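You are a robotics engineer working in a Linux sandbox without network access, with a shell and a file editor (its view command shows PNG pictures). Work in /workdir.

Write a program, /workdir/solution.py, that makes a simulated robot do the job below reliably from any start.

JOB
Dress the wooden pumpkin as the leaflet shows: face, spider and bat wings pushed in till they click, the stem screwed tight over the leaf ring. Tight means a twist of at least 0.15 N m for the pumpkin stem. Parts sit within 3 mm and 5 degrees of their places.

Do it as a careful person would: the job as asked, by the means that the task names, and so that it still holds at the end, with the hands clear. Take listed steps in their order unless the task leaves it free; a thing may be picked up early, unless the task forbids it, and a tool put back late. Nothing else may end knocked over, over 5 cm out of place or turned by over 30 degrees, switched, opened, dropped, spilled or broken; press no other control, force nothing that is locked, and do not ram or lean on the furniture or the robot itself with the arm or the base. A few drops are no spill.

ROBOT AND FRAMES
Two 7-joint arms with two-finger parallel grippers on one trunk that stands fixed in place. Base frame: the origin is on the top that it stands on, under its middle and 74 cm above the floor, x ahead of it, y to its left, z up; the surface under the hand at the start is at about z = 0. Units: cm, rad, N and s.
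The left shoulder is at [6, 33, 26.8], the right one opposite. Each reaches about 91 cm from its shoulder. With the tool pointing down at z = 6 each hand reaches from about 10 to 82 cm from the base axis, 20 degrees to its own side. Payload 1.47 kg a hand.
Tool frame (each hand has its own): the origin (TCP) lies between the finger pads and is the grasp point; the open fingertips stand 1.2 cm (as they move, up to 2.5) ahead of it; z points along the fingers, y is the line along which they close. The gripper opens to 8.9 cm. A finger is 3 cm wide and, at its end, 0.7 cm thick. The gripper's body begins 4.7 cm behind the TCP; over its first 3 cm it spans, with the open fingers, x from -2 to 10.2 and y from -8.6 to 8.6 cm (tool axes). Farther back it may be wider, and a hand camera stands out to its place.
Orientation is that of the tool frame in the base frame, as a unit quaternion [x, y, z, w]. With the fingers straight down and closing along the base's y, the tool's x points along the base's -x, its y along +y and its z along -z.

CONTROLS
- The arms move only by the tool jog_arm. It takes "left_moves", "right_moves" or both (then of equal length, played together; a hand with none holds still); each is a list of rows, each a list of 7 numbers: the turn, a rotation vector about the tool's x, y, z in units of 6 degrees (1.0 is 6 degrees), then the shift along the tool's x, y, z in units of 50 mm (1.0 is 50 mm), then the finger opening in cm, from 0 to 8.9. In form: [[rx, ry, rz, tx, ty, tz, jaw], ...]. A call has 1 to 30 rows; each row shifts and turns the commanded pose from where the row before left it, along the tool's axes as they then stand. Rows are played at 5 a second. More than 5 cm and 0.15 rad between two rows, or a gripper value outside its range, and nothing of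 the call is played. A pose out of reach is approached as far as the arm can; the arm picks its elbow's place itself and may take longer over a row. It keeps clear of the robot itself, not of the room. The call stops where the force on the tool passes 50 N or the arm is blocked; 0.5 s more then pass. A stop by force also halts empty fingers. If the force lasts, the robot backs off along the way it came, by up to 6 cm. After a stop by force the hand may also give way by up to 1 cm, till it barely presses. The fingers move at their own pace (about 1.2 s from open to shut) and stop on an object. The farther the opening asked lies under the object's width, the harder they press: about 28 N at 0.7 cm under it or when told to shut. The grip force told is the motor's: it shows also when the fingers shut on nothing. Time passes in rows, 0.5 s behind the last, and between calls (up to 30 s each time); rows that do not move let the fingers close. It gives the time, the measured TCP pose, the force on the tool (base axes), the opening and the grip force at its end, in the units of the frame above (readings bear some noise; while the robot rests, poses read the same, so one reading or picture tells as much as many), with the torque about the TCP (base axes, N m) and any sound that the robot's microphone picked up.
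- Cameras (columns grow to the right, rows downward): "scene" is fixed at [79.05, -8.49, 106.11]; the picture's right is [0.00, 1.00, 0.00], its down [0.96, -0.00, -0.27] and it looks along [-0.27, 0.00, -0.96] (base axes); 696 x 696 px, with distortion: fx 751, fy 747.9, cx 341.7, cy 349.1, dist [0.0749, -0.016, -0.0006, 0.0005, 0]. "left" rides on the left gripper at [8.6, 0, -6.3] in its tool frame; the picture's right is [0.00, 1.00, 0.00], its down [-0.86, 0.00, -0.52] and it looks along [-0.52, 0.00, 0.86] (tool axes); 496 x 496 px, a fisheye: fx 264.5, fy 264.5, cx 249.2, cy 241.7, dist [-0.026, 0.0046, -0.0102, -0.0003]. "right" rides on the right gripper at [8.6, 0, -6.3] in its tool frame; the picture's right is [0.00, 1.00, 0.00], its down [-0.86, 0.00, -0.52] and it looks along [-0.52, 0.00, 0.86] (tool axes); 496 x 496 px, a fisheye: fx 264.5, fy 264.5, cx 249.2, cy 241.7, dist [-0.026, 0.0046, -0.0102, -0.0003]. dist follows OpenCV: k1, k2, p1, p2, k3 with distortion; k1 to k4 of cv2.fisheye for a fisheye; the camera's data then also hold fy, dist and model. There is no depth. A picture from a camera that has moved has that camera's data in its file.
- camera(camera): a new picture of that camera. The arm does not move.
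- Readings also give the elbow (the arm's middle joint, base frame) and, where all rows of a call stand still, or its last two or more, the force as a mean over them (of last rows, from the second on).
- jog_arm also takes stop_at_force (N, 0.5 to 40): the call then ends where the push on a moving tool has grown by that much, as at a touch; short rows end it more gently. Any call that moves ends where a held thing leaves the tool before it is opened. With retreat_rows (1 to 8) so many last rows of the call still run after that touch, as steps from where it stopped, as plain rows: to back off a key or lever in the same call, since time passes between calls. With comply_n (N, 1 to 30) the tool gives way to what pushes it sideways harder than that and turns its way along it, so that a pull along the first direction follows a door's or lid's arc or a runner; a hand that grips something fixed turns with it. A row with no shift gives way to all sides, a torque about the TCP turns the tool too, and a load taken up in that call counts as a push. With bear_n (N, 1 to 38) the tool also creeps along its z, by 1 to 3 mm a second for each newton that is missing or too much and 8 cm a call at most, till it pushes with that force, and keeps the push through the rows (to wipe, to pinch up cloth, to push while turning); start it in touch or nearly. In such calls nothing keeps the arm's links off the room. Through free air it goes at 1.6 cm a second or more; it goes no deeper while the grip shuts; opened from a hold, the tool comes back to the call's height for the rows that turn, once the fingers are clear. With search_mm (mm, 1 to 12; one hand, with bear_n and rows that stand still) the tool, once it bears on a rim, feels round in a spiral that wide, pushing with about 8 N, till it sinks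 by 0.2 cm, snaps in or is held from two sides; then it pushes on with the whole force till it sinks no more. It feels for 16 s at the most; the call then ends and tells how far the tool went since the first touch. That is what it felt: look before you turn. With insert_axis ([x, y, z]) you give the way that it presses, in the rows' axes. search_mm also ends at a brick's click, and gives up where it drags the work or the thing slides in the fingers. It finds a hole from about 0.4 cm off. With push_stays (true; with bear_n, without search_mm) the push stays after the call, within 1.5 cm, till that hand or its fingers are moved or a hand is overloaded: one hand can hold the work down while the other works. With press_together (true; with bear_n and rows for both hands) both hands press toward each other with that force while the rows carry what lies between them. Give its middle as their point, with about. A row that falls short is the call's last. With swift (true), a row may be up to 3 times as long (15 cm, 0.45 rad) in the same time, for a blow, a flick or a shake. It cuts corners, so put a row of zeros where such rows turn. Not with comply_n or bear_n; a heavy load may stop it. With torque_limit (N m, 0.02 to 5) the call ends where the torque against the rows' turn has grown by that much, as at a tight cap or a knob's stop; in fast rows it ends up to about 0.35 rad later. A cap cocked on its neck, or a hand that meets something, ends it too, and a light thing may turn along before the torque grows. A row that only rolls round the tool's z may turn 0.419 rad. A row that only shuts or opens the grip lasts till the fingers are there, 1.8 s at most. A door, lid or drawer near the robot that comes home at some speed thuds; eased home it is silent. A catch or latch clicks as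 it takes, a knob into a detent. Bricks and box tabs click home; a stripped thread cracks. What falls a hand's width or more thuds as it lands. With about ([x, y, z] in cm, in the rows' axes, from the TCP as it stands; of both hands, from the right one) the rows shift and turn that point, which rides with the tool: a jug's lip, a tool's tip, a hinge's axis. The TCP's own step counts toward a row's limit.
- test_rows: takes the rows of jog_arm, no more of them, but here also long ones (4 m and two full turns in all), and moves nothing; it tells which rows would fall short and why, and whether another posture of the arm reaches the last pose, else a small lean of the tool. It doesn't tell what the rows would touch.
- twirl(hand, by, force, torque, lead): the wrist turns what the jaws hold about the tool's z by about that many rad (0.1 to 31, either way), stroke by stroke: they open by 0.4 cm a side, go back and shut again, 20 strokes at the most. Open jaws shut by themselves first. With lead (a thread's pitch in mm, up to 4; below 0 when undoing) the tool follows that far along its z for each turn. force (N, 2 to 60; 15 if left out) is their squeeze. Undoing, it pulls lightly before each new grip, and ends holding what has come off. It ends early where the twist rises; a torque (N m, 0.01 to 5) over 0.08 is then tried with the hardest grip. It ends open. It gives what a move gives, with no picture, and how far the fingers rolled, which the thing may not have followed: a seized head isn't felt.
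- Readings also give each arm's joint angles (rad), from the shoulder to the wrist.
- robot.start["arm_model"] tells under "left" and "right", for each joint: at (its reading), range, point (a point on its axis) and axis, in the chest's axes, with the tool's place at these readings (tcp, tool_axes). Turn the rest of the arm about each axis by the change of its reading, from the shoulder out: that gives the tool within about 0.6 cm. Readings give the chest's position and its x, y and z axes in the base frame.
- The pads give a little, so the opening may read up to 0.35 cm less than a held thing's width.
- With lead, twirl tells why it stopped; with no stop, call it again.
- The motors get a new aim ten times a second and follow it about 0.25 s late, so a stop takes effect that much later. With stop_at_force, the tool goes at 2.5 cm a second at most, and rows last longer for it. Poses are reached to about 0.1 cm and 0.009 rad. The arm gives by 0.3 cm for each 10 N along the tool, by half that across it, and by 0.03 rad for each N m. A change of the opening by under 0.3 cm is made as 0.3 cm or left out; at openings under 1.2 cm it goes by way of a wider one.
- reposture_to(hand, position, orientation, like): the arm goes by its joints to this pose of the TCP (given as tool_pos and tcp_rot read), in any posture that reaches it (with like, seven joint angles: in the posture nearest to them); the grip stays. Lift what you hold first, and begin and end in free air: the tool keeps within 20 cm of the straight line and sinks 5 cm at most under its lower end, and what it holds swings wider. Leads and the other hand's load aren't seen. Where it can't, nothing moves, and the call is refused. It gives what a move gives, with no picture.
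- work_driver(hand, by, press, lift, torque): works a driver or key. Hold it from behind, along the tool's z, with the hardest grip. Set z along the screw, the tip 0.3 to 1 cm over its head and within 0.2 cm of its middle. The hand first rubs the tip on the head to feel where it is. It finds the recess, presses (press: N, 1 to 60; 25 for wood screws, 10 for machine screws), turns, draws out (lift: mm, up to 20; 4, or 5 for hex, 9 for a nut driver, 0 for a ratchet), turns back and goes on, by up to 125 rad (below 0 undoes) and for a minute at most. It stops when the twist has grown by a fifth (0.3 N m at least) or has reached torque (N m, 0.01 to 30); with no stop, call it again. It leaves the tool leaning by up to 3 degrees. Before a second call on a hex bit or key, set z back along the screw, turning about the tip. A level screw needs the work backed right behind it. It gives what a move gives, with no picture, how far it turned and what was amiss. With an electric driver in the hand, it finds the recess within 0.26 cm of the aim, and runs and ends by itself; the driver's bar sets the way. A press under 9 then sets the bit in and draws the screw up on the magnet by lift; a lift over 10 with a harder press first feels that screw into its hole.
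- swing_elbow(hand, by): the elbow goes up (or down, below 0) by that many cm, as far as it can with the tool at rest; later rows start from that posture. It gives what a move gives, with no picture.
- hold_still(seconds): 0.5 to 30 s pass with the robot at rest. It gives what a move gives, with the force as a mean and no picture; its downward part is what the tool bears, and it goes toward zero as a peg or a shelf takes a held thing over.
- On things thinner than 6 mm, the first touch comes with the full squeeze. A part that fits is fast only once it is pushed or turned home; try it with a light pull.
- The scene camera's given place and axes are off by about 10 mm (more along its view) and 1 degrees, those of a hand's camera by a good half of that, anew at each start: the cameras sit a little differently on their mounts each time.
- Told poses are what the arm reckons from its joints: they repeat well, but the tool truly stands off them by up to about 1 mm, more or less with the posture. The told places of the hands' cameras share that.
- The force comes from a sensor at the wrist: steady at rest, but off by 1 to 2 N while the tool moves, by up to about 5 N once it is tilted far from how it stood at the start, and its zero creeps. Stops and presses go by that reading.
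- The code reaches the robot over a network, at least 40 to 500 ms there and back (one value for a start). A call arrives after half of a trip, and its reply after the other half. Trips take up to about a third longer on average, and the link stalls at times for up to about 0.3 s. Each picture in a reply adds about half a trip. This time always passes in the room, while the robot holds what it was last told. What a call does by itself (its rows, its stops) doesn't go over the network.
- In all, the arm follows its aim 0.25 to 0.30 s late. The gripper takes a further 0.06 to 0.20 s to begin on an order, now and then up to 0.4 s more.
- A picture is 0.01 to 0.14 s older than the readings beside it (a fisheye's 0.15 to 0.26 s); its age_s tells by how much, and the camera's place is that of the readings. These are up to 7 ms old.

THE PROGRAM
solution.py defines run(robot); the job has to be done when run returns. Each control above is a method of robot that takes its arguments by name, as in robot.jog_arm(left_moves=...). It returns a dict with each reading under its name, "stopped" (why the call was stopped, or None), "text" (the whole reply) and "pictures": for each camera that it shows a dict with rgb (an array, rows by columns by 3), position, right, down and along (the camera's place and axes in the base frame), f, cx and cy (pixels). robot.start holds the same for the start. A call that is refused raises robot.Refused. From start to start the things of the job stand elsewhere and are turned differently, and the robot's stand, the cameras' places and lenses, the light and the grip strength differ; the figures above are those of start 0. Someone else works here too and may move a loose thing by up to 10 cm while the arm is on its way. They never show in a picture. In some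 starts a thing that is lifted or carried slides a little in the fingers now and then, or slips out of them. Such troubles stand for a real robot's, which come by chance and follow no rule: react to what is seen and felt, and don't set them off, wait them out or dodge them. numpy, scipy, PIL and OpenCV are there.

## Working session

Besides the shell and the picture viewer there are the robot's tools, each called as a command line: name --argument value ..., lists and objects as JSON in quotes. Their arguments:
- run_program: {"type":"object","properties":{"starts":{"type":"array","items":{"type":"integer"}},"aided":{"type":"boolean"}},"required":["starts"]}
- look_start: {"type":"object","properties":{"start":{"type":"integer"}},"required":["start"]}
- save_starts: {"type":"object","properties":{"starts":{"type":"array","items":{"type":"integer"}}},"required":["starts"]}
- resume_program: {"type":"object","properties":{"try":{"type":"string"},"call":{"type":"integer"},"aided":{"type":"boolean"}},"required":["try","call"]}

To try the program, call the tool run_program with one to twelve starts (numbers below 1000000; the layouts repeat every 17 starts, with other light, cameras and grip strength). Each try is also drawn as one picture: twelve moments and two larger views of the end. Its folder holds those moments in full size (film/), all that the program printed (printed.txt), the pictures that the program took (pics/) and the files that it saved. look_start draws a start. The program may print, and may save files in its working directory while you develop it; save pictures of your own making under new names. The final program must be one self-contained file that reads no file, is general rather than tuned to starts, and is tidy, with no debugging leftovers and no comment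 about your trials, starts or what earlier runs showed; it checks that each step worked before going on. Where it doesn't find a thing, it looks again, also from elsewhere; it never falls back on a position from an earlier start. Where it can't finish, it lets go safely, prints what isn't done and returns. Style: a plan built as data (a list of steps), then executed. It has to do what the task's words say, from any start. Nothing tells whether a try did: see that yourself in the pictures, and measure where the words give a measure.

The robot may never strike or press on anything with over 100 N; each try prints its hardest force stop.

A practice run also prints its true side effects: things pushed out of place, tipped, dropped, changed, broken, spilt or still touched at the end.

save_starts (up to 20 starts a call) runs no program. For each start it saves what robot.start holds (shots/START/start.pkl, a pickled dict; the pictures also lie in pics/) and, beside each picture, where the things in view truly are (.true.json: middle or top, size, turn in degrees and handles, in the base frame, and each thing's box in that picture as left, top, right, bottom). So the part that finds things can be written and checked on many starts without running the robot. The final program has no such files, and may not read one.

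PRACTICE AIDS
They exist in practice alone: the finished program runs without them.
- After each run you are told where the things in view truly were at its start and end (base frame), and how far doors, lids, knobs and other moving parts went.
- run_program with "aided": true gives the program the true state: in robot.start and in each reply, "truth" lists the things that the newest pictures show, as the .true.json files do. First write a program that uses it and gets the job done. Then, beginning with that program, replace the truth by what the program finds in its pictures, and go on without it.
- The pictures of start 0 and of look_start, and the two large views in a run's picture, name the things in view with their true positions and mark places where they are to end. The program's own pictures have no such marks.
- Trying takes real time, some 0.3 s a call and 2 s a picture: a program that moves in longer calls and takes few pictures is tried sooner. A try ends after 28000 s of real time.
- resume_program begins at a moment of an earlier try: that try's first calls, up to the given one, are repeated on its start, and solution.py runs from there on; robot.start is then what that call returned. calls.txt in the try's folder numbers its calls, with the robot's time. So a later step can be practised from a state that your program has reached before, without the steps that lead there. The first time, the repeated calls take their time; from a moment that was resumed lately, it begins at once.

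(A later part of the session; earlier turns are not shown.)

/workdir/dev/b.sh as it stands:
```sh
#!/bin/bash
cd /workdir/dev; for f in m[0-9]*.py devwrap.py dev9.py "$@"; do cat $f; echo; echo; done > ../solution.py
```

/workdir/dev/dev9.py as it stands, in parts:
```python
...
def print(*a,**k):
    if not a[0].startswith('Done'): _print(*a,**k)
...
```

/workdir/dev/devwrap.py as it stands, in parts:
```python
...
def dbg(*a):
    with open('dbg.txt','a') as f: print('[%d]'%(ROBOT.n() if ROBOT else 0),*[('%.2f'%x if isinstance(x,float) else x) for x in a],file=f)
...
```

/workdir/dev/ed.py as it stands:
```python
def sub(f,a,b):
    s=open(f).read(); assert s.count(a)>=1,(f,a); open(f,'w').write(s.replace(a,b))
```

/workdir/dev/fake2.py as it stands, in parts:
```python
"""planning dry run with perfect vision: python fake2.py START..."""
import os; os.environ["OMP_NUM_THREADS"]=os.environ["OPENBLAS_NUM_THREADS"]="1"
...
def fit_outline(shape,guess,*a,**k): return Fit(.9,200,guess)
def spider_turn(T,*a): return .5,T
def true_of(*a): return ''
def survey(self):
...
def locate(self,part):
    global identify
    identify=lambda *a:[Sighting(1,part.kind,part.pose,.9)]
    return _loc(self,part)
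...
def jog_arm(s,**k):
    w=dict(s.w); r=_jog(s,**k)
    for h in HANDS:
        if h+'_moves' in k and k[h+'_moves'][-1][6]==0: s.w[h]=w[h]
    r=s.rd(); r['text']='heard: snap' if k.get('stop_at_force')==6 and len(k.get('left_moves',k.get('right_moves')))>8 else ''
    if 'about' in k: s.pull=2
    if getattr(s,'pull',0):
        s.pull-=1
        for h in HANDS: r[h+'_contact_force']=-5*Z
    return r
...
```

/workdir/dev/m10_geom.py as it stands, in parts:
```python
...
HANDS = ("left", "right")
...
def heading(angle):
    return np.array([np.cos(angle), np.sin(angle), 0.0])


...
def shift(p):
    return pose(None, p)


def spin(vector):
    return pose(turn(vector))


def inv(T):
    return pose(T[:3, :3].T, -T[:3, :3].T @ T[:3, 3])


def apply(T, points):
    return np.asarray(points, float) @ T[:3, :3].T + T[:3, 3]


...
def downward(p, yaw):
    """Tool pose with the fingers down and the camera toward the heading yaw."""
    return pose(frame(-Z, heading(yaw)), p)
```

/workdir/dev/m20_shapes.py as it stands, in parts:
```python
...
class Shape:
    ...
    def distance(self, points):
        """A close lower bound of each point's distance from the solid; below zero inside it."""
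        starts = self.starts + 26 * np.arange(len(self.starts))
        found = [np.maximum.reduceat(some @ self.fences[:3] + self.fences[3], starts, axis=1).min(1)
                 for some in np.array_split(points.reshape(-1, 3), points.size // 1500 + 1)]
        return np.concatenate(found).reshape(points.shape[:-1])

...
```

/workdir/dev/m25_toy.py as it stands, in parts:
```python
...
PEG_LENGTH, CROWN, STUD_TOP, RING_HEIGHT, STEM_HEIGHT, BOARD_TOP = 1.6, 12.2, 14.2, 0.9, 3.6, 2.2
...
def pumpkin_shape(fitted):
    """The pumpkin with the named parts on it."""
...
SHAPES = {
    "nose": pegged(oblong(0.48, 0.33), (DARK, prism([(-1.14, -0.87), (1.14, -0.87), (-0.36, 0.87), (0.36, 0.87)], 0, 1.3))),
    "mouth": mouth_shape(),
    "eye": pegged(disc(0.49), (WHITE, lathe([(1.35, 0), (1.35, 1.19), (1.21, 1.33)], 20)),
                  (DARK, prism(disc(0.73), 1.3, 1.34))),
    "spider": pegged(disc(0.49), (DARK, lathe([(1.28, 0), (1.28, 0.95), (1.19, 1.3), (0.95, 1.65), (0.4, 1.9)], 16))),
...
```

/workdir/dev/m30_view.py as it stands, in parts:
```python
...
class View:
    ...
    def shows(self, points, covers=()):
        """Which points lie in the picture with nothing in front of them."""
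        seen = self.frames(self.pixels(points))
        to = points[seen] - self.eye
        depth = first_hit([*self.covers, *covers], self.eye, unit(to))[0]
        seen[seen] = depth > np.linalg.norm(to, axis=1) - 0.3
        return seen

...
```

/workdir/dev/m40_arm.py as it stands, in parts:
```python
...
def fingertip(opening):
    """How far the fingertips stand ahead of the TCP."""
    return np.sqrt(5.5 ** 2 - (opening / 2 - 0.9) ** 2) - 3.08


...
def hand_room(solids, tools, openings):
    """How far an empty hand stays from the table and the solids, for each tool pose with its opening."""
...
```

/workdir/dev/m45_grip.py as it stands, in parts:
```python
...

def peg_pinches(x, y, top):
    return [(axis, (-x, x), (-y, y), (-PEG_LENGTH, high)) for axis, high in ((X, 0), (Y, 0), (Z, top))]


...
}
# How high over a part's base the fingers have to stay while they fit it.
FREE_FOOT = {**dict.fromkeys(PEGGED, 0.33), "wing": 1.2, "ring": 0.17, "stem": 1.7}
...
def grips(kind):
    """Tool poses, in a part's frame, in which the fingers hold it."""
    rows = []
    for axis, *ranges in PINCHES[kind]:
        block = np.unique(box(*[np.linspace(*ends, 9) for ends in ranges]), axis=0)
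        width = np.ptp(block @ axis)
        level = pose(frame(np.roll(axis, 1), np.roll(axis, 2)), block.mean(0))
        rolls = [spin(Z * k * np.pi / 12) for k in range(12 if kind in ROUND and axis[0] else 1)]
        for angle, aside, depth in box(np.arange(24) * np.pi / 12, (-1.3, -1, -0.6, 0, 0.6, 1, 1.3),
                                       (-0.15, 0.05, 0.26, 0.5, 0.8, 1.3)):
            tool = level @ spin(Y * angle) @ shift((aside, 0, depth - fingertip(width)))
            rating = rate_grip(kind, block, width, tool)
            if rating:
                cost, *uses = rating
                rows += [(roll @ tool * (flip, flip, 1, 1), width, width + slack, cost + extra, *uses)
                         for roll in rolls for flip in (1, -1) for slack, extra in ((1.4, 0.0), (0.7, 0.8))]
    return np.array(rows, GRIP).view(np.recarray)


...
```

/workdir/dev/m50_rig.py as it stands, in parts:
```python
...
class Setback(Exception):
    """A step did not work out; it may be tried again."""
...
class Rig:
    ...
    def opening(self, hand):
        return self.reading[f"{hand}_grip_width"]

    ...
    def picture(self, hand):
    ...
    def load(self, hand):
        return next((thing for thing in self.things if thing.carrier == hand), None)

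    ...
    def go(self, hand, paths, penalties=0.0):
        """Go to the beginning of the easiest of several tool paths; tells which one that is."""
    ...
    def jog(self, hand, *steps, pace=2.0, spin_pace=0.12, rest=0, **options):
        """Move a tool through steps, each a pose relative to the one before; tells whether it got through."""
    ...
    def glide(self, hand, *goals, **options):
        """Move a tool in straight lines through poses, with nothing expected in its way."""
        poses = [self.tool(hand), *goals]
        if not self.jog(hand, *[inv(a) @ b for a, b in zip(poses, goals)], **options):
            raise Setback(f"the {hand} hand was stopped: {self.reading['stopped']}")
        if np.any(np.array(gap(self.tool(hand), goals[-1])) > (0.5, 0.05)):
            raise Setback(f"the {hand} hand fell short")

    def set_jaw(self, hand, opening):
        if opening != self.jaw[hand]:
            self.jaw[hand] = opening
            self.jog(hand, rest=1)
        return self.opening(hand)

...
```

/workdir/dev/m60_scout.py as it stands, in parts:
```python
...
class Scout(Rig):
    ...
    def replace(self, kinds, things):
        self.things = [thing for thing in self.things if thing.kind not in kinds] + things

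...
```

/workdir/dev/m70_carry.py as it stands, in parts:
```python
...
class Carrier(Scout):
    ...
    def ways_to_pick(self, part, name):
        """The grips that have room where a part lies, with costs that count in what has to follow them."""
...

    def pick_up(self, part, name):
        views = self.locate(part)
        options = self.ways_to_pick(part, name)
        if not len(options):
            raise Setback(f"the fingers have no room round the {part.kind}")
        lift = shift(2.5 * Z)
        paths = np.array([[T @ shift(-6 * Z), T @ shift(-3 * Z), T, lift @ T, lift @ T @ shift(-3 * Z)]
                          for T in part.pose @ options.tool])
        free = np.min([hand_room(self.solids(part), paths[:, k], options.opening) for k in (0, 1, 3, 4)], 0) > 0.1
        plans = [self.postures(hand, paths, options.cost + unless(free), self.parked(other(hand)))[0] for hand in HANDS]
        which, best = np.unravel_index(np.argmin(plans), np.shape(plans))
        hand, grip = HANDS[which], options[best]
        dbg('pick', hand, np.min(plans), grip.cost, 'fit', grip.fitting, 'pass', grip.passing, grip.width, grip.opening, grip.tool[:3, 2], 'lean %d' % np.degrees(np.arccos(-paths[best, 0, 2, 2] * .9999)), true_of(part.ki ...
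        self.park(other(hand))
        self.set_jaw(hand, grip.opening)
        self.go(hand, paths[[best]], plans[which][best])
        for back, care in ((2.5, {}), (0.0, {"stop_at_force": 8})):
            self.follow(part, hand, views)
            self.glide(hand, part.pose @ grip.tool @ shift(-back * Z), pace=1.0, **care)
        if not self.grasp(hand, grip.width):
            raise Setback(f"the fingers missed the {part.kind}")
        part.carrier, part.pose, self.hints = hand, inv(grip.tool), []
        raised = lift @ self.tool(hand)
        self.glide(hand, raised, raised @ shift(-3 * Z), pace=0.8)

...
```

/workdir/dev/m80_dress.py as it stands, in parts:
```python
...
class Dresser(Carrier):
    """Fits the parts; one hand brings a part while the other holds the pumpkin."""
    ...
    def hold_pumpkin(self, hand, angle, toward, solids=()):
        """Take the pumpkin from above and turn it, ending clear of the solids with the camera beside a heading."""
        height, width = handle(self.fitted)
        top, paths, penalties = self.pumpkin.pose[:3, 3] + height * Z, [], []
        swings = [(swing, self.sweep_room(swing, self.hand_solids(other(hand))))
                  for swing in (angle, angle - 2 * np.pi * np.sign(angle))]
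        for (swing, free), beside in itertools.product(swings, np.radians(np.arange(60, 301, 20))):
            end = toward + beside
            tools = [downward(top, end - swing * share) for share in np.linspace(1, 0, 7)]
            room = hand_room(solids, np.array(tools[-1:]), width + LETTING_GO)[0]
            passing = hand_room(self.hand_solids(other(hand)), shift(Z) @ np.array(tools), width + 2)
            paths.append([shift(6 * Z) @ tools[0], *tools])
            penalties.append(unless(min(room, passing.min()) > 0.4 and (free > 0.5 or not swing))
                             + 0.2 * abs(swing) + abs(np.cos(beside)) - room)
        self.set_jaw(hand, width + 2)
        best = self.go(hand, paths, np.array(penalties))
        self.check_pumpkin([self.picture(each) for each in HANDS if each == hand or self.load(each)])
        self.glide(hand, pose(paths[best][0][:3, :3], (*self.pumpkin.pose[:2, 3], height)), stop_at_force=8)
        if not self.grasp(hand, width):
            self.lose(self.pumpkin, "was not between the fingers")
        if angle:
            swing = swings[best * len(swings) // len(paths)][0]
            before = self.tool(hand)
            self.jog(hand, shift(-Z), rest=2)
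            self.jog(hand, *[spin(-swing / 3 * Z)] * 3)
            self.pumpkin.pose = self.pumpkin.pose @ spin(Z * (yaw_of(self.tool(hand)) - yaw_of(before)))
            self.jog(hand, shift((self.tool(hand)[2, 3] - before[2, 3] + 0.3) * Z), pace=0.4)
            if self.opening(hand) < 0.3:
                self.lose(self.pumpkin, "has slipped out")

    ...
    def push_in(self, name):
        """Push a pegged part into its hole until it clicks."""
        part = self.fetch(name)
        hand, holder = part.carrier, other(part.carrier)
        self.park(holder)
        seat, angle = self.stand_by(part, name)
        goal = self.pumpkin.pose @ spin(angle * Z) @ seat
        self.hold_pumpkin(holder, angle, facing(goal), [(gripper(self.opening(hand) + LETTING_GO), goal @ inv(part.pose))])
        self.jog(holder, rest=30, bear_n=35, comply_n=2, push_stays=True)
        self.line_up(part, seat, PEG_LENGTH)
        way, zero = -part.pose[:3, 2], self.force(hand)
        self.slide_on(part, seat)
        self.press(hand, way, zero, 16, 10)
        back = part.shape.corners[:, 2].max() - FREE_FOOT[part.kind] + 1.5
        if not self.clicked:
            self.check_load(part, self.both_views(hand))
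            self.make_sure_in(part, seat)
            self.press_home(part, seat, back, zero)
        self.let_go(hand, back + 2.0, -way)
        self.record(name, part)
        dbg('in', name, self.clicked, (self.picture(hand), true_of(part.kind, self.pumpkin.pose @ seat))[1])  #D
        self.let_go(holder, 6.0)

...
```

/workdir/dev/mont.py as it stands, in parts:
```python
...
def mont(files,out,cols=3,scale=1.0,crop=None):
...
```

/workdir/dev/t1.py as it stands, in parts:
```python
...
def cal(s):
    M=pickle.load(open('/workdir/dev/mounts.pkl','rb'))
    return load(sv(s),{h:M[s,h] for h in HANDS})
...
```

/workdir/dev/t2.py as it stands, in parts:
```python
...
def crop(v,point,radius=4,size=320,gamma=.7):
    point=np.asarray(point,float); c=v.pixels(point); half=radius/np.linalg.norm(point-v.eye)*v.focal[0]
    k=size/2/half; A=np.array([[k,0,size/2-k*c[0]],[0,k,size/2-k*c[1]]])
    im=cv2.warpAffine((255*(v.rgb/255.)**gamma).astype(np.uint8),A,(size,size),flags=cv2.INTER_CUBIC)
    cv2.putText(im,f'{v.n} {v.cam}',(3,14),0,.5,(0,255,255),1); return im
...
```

```bash
cd /workdir/dev && python - <<'E'
from ed import sub
sub('m80_dress.py','''                             + 0.2 * abs(swing) + abs(np.cos(beside)) - room)''','''                             + 0.2 * abs(swing) + 2 * unscrewing + abs(np.cos(beside)) - room)''')
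sub('m80_dress.py','''            paths.append([shift(6 * Z) @ tools[0], *tools])
''','''            unscrewing = swing > 0 and "stem" in self.fitted
            paths.append([shift(6 * Z) @ tools[0], *tools])
''')
sub('m80_dress.py','''        self.jog(holder, rest=30, bear_n=35, comply_n=2, push_stays=True)
''','''        if not any(self.jog(holder, rest=30, bear_n=push, comply_n=2, push_stays=True) for push in (35, 25, 15)):
            raise Setback("the pumpkin cannot be held down")
''')
sub('fake2.py','''def spider_turn(T,*a): return .5,T''','''def spider_turn(T,*a): return .5,T
Dresser.tug=lambda *a: True''')
sub('fake2.py','''    if 'about' in k: s.pull=2
''','')
E
(timeout 560 python fake2.py 17 20 21 25 29 > /tmp/f1.txt 2>&1 & timeout 560 python fake2.py 18 19 22 23 24 > /tmp/f2.txt 2>&1; wait); cat /tmp/f1.txt /tmp/f2.txt | grep -v "^real" | paste -sd' ' | fold -w 200; grep -h "\] steady" /tmp/fk/{17,20,29}/dbg.txt
```

```text
--- 17 unreachable 0 picks 9 meet 5 --- 20 unreachable 0 picks 9 meet 3 --- 21 unreachable 0 picks 9 meet 3 --- 25 unreachable 0 picks 11 meet 5 --- 29 Setback: the fingers have no room round the nose
. Setback: the fingers have no room round the nose. Setback: the fingers have no room round the nose. Not done: push the nose in. Not done: push the mouth in. Not done: push the first eye in. Not done
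: push the second eye in. Not done: lay the leaf ring over the stud. Not done: set the stem on its thread. Not done: screw the stem tight. Not done: push the spider in. Not done: push the first wing i
n. Not done: push the second wing in. Not done: make sure that the stem is still tight after serving as a handle. unreachable 0 picks 0 meet 0 --- 18 unreachable 0 picks 9 meet 5 --- 19 unreachable 0 
picks 9 meet 2 --- 22 unreachable 0 picks 10 meet 3 --- 23 unreachable 0 picks 9 meet 4 --- 24 unreachable 0 picks 10 meet 4
[256] steady mouth [ 0.   -0.26 -0.97] [-0.   -0.97  0.26] 0.80 5.54 1.41
[294] steady mouth [ 0.   -0.26 -0.97] [-0.   -0.97  0.26] 0.80 5.54 1.41
[465] steady right wing [ 0.   -0.26 -0.97] [-0.   -0.97  0.26] 0.09 1.20 2.00
[242] steady mouth [ 0.   -0.26 -0.97] [-0.   -0.97  0.26] 0.80 5.54 1.59
[281] steady mouth [ 0.   -0.26 -0.97] [-0.   -0.97  0.26] 0.80 5.54 1.59
[446] steady right wing [ 0.   -0.26 -0.97] [-0.   -0.97  0.26] 0.09 1.20 2.00
```

```bash
cd /workdir/dev && python - <<'E'
from ed import sub
s=open('m45_grip.py').read()
a=s.index('def peg_pinches'); b=s.index('# How high over')
s=s[:a].rstrip('\n')+'''

# A block inside a part that the pads can press from two sides: the closing axis and the ranges of x, y and z.
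# A shaky one meets the pads only with its corners.
Pinch = collections.namedtuple("Pinch", "axis x y z shaky", defaults=[False])


def peg_pinches(x, y, top):
    return [Pinch(axis, (-x, x), (-y, y), (-PEG_LENGTH, high)) for axis, high in ((X, 0), (Y, 0), (Z, top))]


def round_pinch(radius, low, high):
    return Pinch(X, (-radius, radius), (0, 0), (low, high))


PINCHES = {
    "nose": [Pinch(Y, (-0.36, 0.36), (-0.89, 0.89), (0, 1.3)), Pinch(X, (-1.19, 1.19), (-0.87, -0.3), (0, 1.3), True),
             *peg_pinches(0.48, 0.33, 1.35)],
    "mouth": [Pinch(X, (-2.79, 2.79), (0.1, 1.1), (0, 1.3)), Pinch(Y, (-0.3, 0.3), (-1.2, 1.2), (0, 1.3)),
              *[Pinch(Z, (1.6 * s, 2.6 * s), (0, 0.7), (0, 1.35)) for s in (-1, 1)], *peg_pinches(0.88, 0.34, 1.35)],
    "eye": [round_pinch(1.33, 0, 1.2), round_pinch(0.49, -PEG_LENGTH, 0), peg_pinches(0.33, 0.33, 1.35)[2]],
    "spider": [round_pinch(1.29, 0, 1.1), round_pinch(0.49, -PEG_LENGTH, 0), peg_pinches(0.25, 0.25, 1.9)[2]],
    "wing": [Pinch(X, (-0.6, 0.6), (-0.6, 1.2), (1.5, 4.5)), peg_pinches(0.4, 0.6, 0)[1]],
    "ring": [round_pinch(2.82, 0, RING_HEIGHT)],
    "stem": [round_pinch(1.25, 1.8, STEM_HEIGHT), round_pinch(1.36, 0, 1.4)],
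}
'''+s[b:]
s=s.replace('for axis, *ranges in PINCHES','for axis, *ranges, shaky in PINCHES')
s=s.replace('''                cost, *uses = rating
''','''                cost, *uses = (rating[0] + 6, False, False) if shaky else rating
''')
open('m45_grip.py','w').write(s)
E
(timeout 560 python fake2.py 29 26 27 28 > /tmp/f1.txt 2>&1 & timeout 560 python fake2.py 30 31 32 33 > /tmp/f2.txt 2>&1; wait); cat /tmp/f1.txt /tmp/f2.txt | grep -v "^real" | paste -sd' ' | fold -w 200; grep "\] pick\|\] meeting\|====" /tmp/fk/29/dbg.txt | head -8; echo "_attempt.__kwdefaults__['tries']=5" > e21.py; ./b.sh e21.py
```

```text
--- 29 Setback: the fingers have no room round the nose. Setback: the fingers have no room round the nose. Setback: the fingers have no room round the nose. Not done: push the nose in. Not done: push 
the mouth in. Not done: push the first eye in. Not done: push the second eye in. Not done: lay the leaf ring over the stud. Not done: set the stem on its thread. Not done: screw the stem tight. Not do
ne: push the spider in. Not done: push the first wing in. Not done: push the second wing in. Not done: make sure that the stem is still tight after serving as a handle. unreachable 0 picks 0 meet 0 --
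- 26 unreachable 0 picks 10 meet 5 --- 27 unreachable 0 picks 9 meet 5 --- 28 unreachable 0 picks 10 meet 5 --- 30 unreachable 0 picks 9 meet 5 --- 31 unreachable 0 picks 9 meet 2 --- 32 unreachable 0
 picks 9 meet 4 --- 33 unreachable 0 picks 10 meet 4
[0] ===== 0 push_in nose t 0 real 0
[27] ===== 1 empty_hands t 40 real 4
[27] ===== 2 park left t 40 real 4
[27] ===== 3 park right t 40 real 4
```

```bash
cd /workdir/dev && cat > a46.py <<'E'
from t2 import *
LAY=pickle.load(open('layouts.pkl','rb'))[29]
T=[T for k,T in LAY if k=='nose'][0]; print(T)
solids=[(pumpkin_shape(()) if k=='pumpkin' else SHAPES[k],P) for k,P in LAY if k!='nose']
o=grips('nose'); tools=T@o.tool
ok=(tools[:,2,2]<-.42)&(np.abs(tools[:,2,1])<.3)
for w in np.unique(o.width):
    m=ok&(o.width==w)
    print(w,(o.width==w).sum(),m.sum(),np.minimum(hand_room(solids,tools[m],o.width[m]),hand_room(solids,shift(.5*Z)@tools[m],o.opening[m])).max(initial=-9))
V=cal(29); V=sorted(V,key=lambda v:np.linalg.norm(v.eye-T[:3,3])+99*(not v.shows(T[None,:3,3])[0]))[:3]
mont([crop(v,T[:3,3],6,400) for v in V],'/tmp/o.png',3)
E
python a46.py
```

```text
[[  0.96   0.     0.29  62.31]
 [  0.29   0.    -0.96 -33.84]
 [ -0.     1.     0.     0.94]
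 [  0.     0.     0.     1.  ]]
0.66 576 0 -9.0
0.96 684 256 -0.5986778407839509
1.78 3736 0 -9.0
2.38 3616 1312 0.13104919692607284
2.95 3480 1280 -0.6207081860825766
```

View /tmp/o.png

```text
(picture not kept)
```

```bash
cd /workdir/dev && python - <<'E'
from ed import sub
sub('m45_grip.py','(-0.87, -0.3), (0, 1.3), True)','(-0.87, 0.1), (0, 1.3), True)')
sub('m70_carry.py','''    def pick_up(self, part, name):
        views = self.locate(part)
        options = self.ways_to_pick(part, name)
        if not len(options):
            raise Setback(f"the fingers have no room round the {part.kind}")
        lift = shift(2.5 * Z)
        paths = np.array([[T @ shift(-6 * Z), T @ shift(-3 * Z), T, lift @ T, lift @ T @ shift(-3 * Z)]
                          for T in part.pose @ options.tool])
        free = np.min([hand_room(self.solids(part), paths[:, k], options.opening) for k in (0, 1, 3, 4)], 0) > 0.1
''','''    def drag_out(self, part):
        """Draw a hemmed-in part into the open, with the shut fingers resting lightly on it."""
        solids, skin = self.solids(part), apply(part.pose, part.shape.skin)
        top = skin[skin[:, 2] > skin[:, 2].max() - 0.1].mean(0)
        ways = np.array([heading(k * np.pi / 8) for k in range(16)])
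        track = top + ways[:, None] * np.arange(1, 8)[:, None]
        space = np.min([each.distance(apply(inv(T), track - 0.8 * Z)) for each, T in solids], 0)
        pull = shift(4 * ways[(np.minimum(space, 5) - 2 * np.maximum(track[..., 0] - 60, 0)).sum(1).argmax()])
        tools = np.array([downward(top, yaw) @ spin(Y * lean) @ shift(-fingertip(0) * Z)
                          for yaw in np.arange(16) * np.pi / 8 for lean in (0, -0.25, 0.25)])
        paths = np.stack([shift(4 * Z) @ tools, tools, pull @ tools], 1)
        room = np.min([hand_room(solids, paths[:, k], 0.0) for k in range(3)], 0)
        hand = HANDS[int(top[1] < 0)]
        self.set_jaw(hand, 0.0)
        tool = tools[self.go(hand, paths, 20 * tools[:, 2, 2] - 3 * np.minimum(room, 0.6))]
        self.glide(hand, shift(Z) @ tool)
        down, along = -tool[2, :3], pull[:3, 3] @ tool[:3, :3]
        self.jog(hand, shift(1.4 * down), pace=0.1, stop_at_force=2)
        self.jog(hand, shift(along), pace=0.25, bear_n=2)
        self.jog(hand, shift(-4 * down), pace=0.5)
        part.pose = pull @ part.pose
        dbg('dragged', pull[:3, 3], (self.picture(hand), true_of(part.kind, part.pose))[1])  #D

    def pick_up(self, part, name):
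        views = self.locate(part)
        options = self.ways_to_pick(part, name)
        tools, lift = part.pose @ options.tool, shift(2.5 * Z)
        paths = np.stack([tools @ shift(-6 * Z), tools @ shift(-3 * Z), tools, lift @ tools, lift @ tools @ shift(-3 * Z)], 1)
        free = np.min([hand_room(self.solids(part), paths[:, k], options.opening) for k in (0, 1, 3, 4)], 0) > 0.1
        if not free.any():
            self.drag_out(part)
            raise Setback(f"the fingers had no room round the {part.kind}")
''')
E
timeout 400 python fake2.py 29 | grep -v "^real"; grep "\] pick\|\] meeting\|====" /tmp/fk/29/dbg.txt | head -6; ./b.sh e21.py
```

```text
--- 29
unreachable 0 picks 9 meet 5
[0] ===== 0 push_in nose t 0 real 0
[7] pick right 13.84 13.67 fit False pass False 2.38 3.78 [ 0. -1.  0.] lean 0 
[16] meeting 0.74 [ 47. -14.  15.] [ 0.   -0.7  -0.72] [-0.    0.72 -0.7 ]
[32] meeting 1.69 [47.  0. 21.] [0. 1. 0.] [ 0. -1.  0.]
[75] ===== 1 push_in mouth t 87 real 10
[81] pick left 9.73 9.58 fit False pass False 5.58 6.98 [ 0.   -0.97  0.26] lean 15 
```

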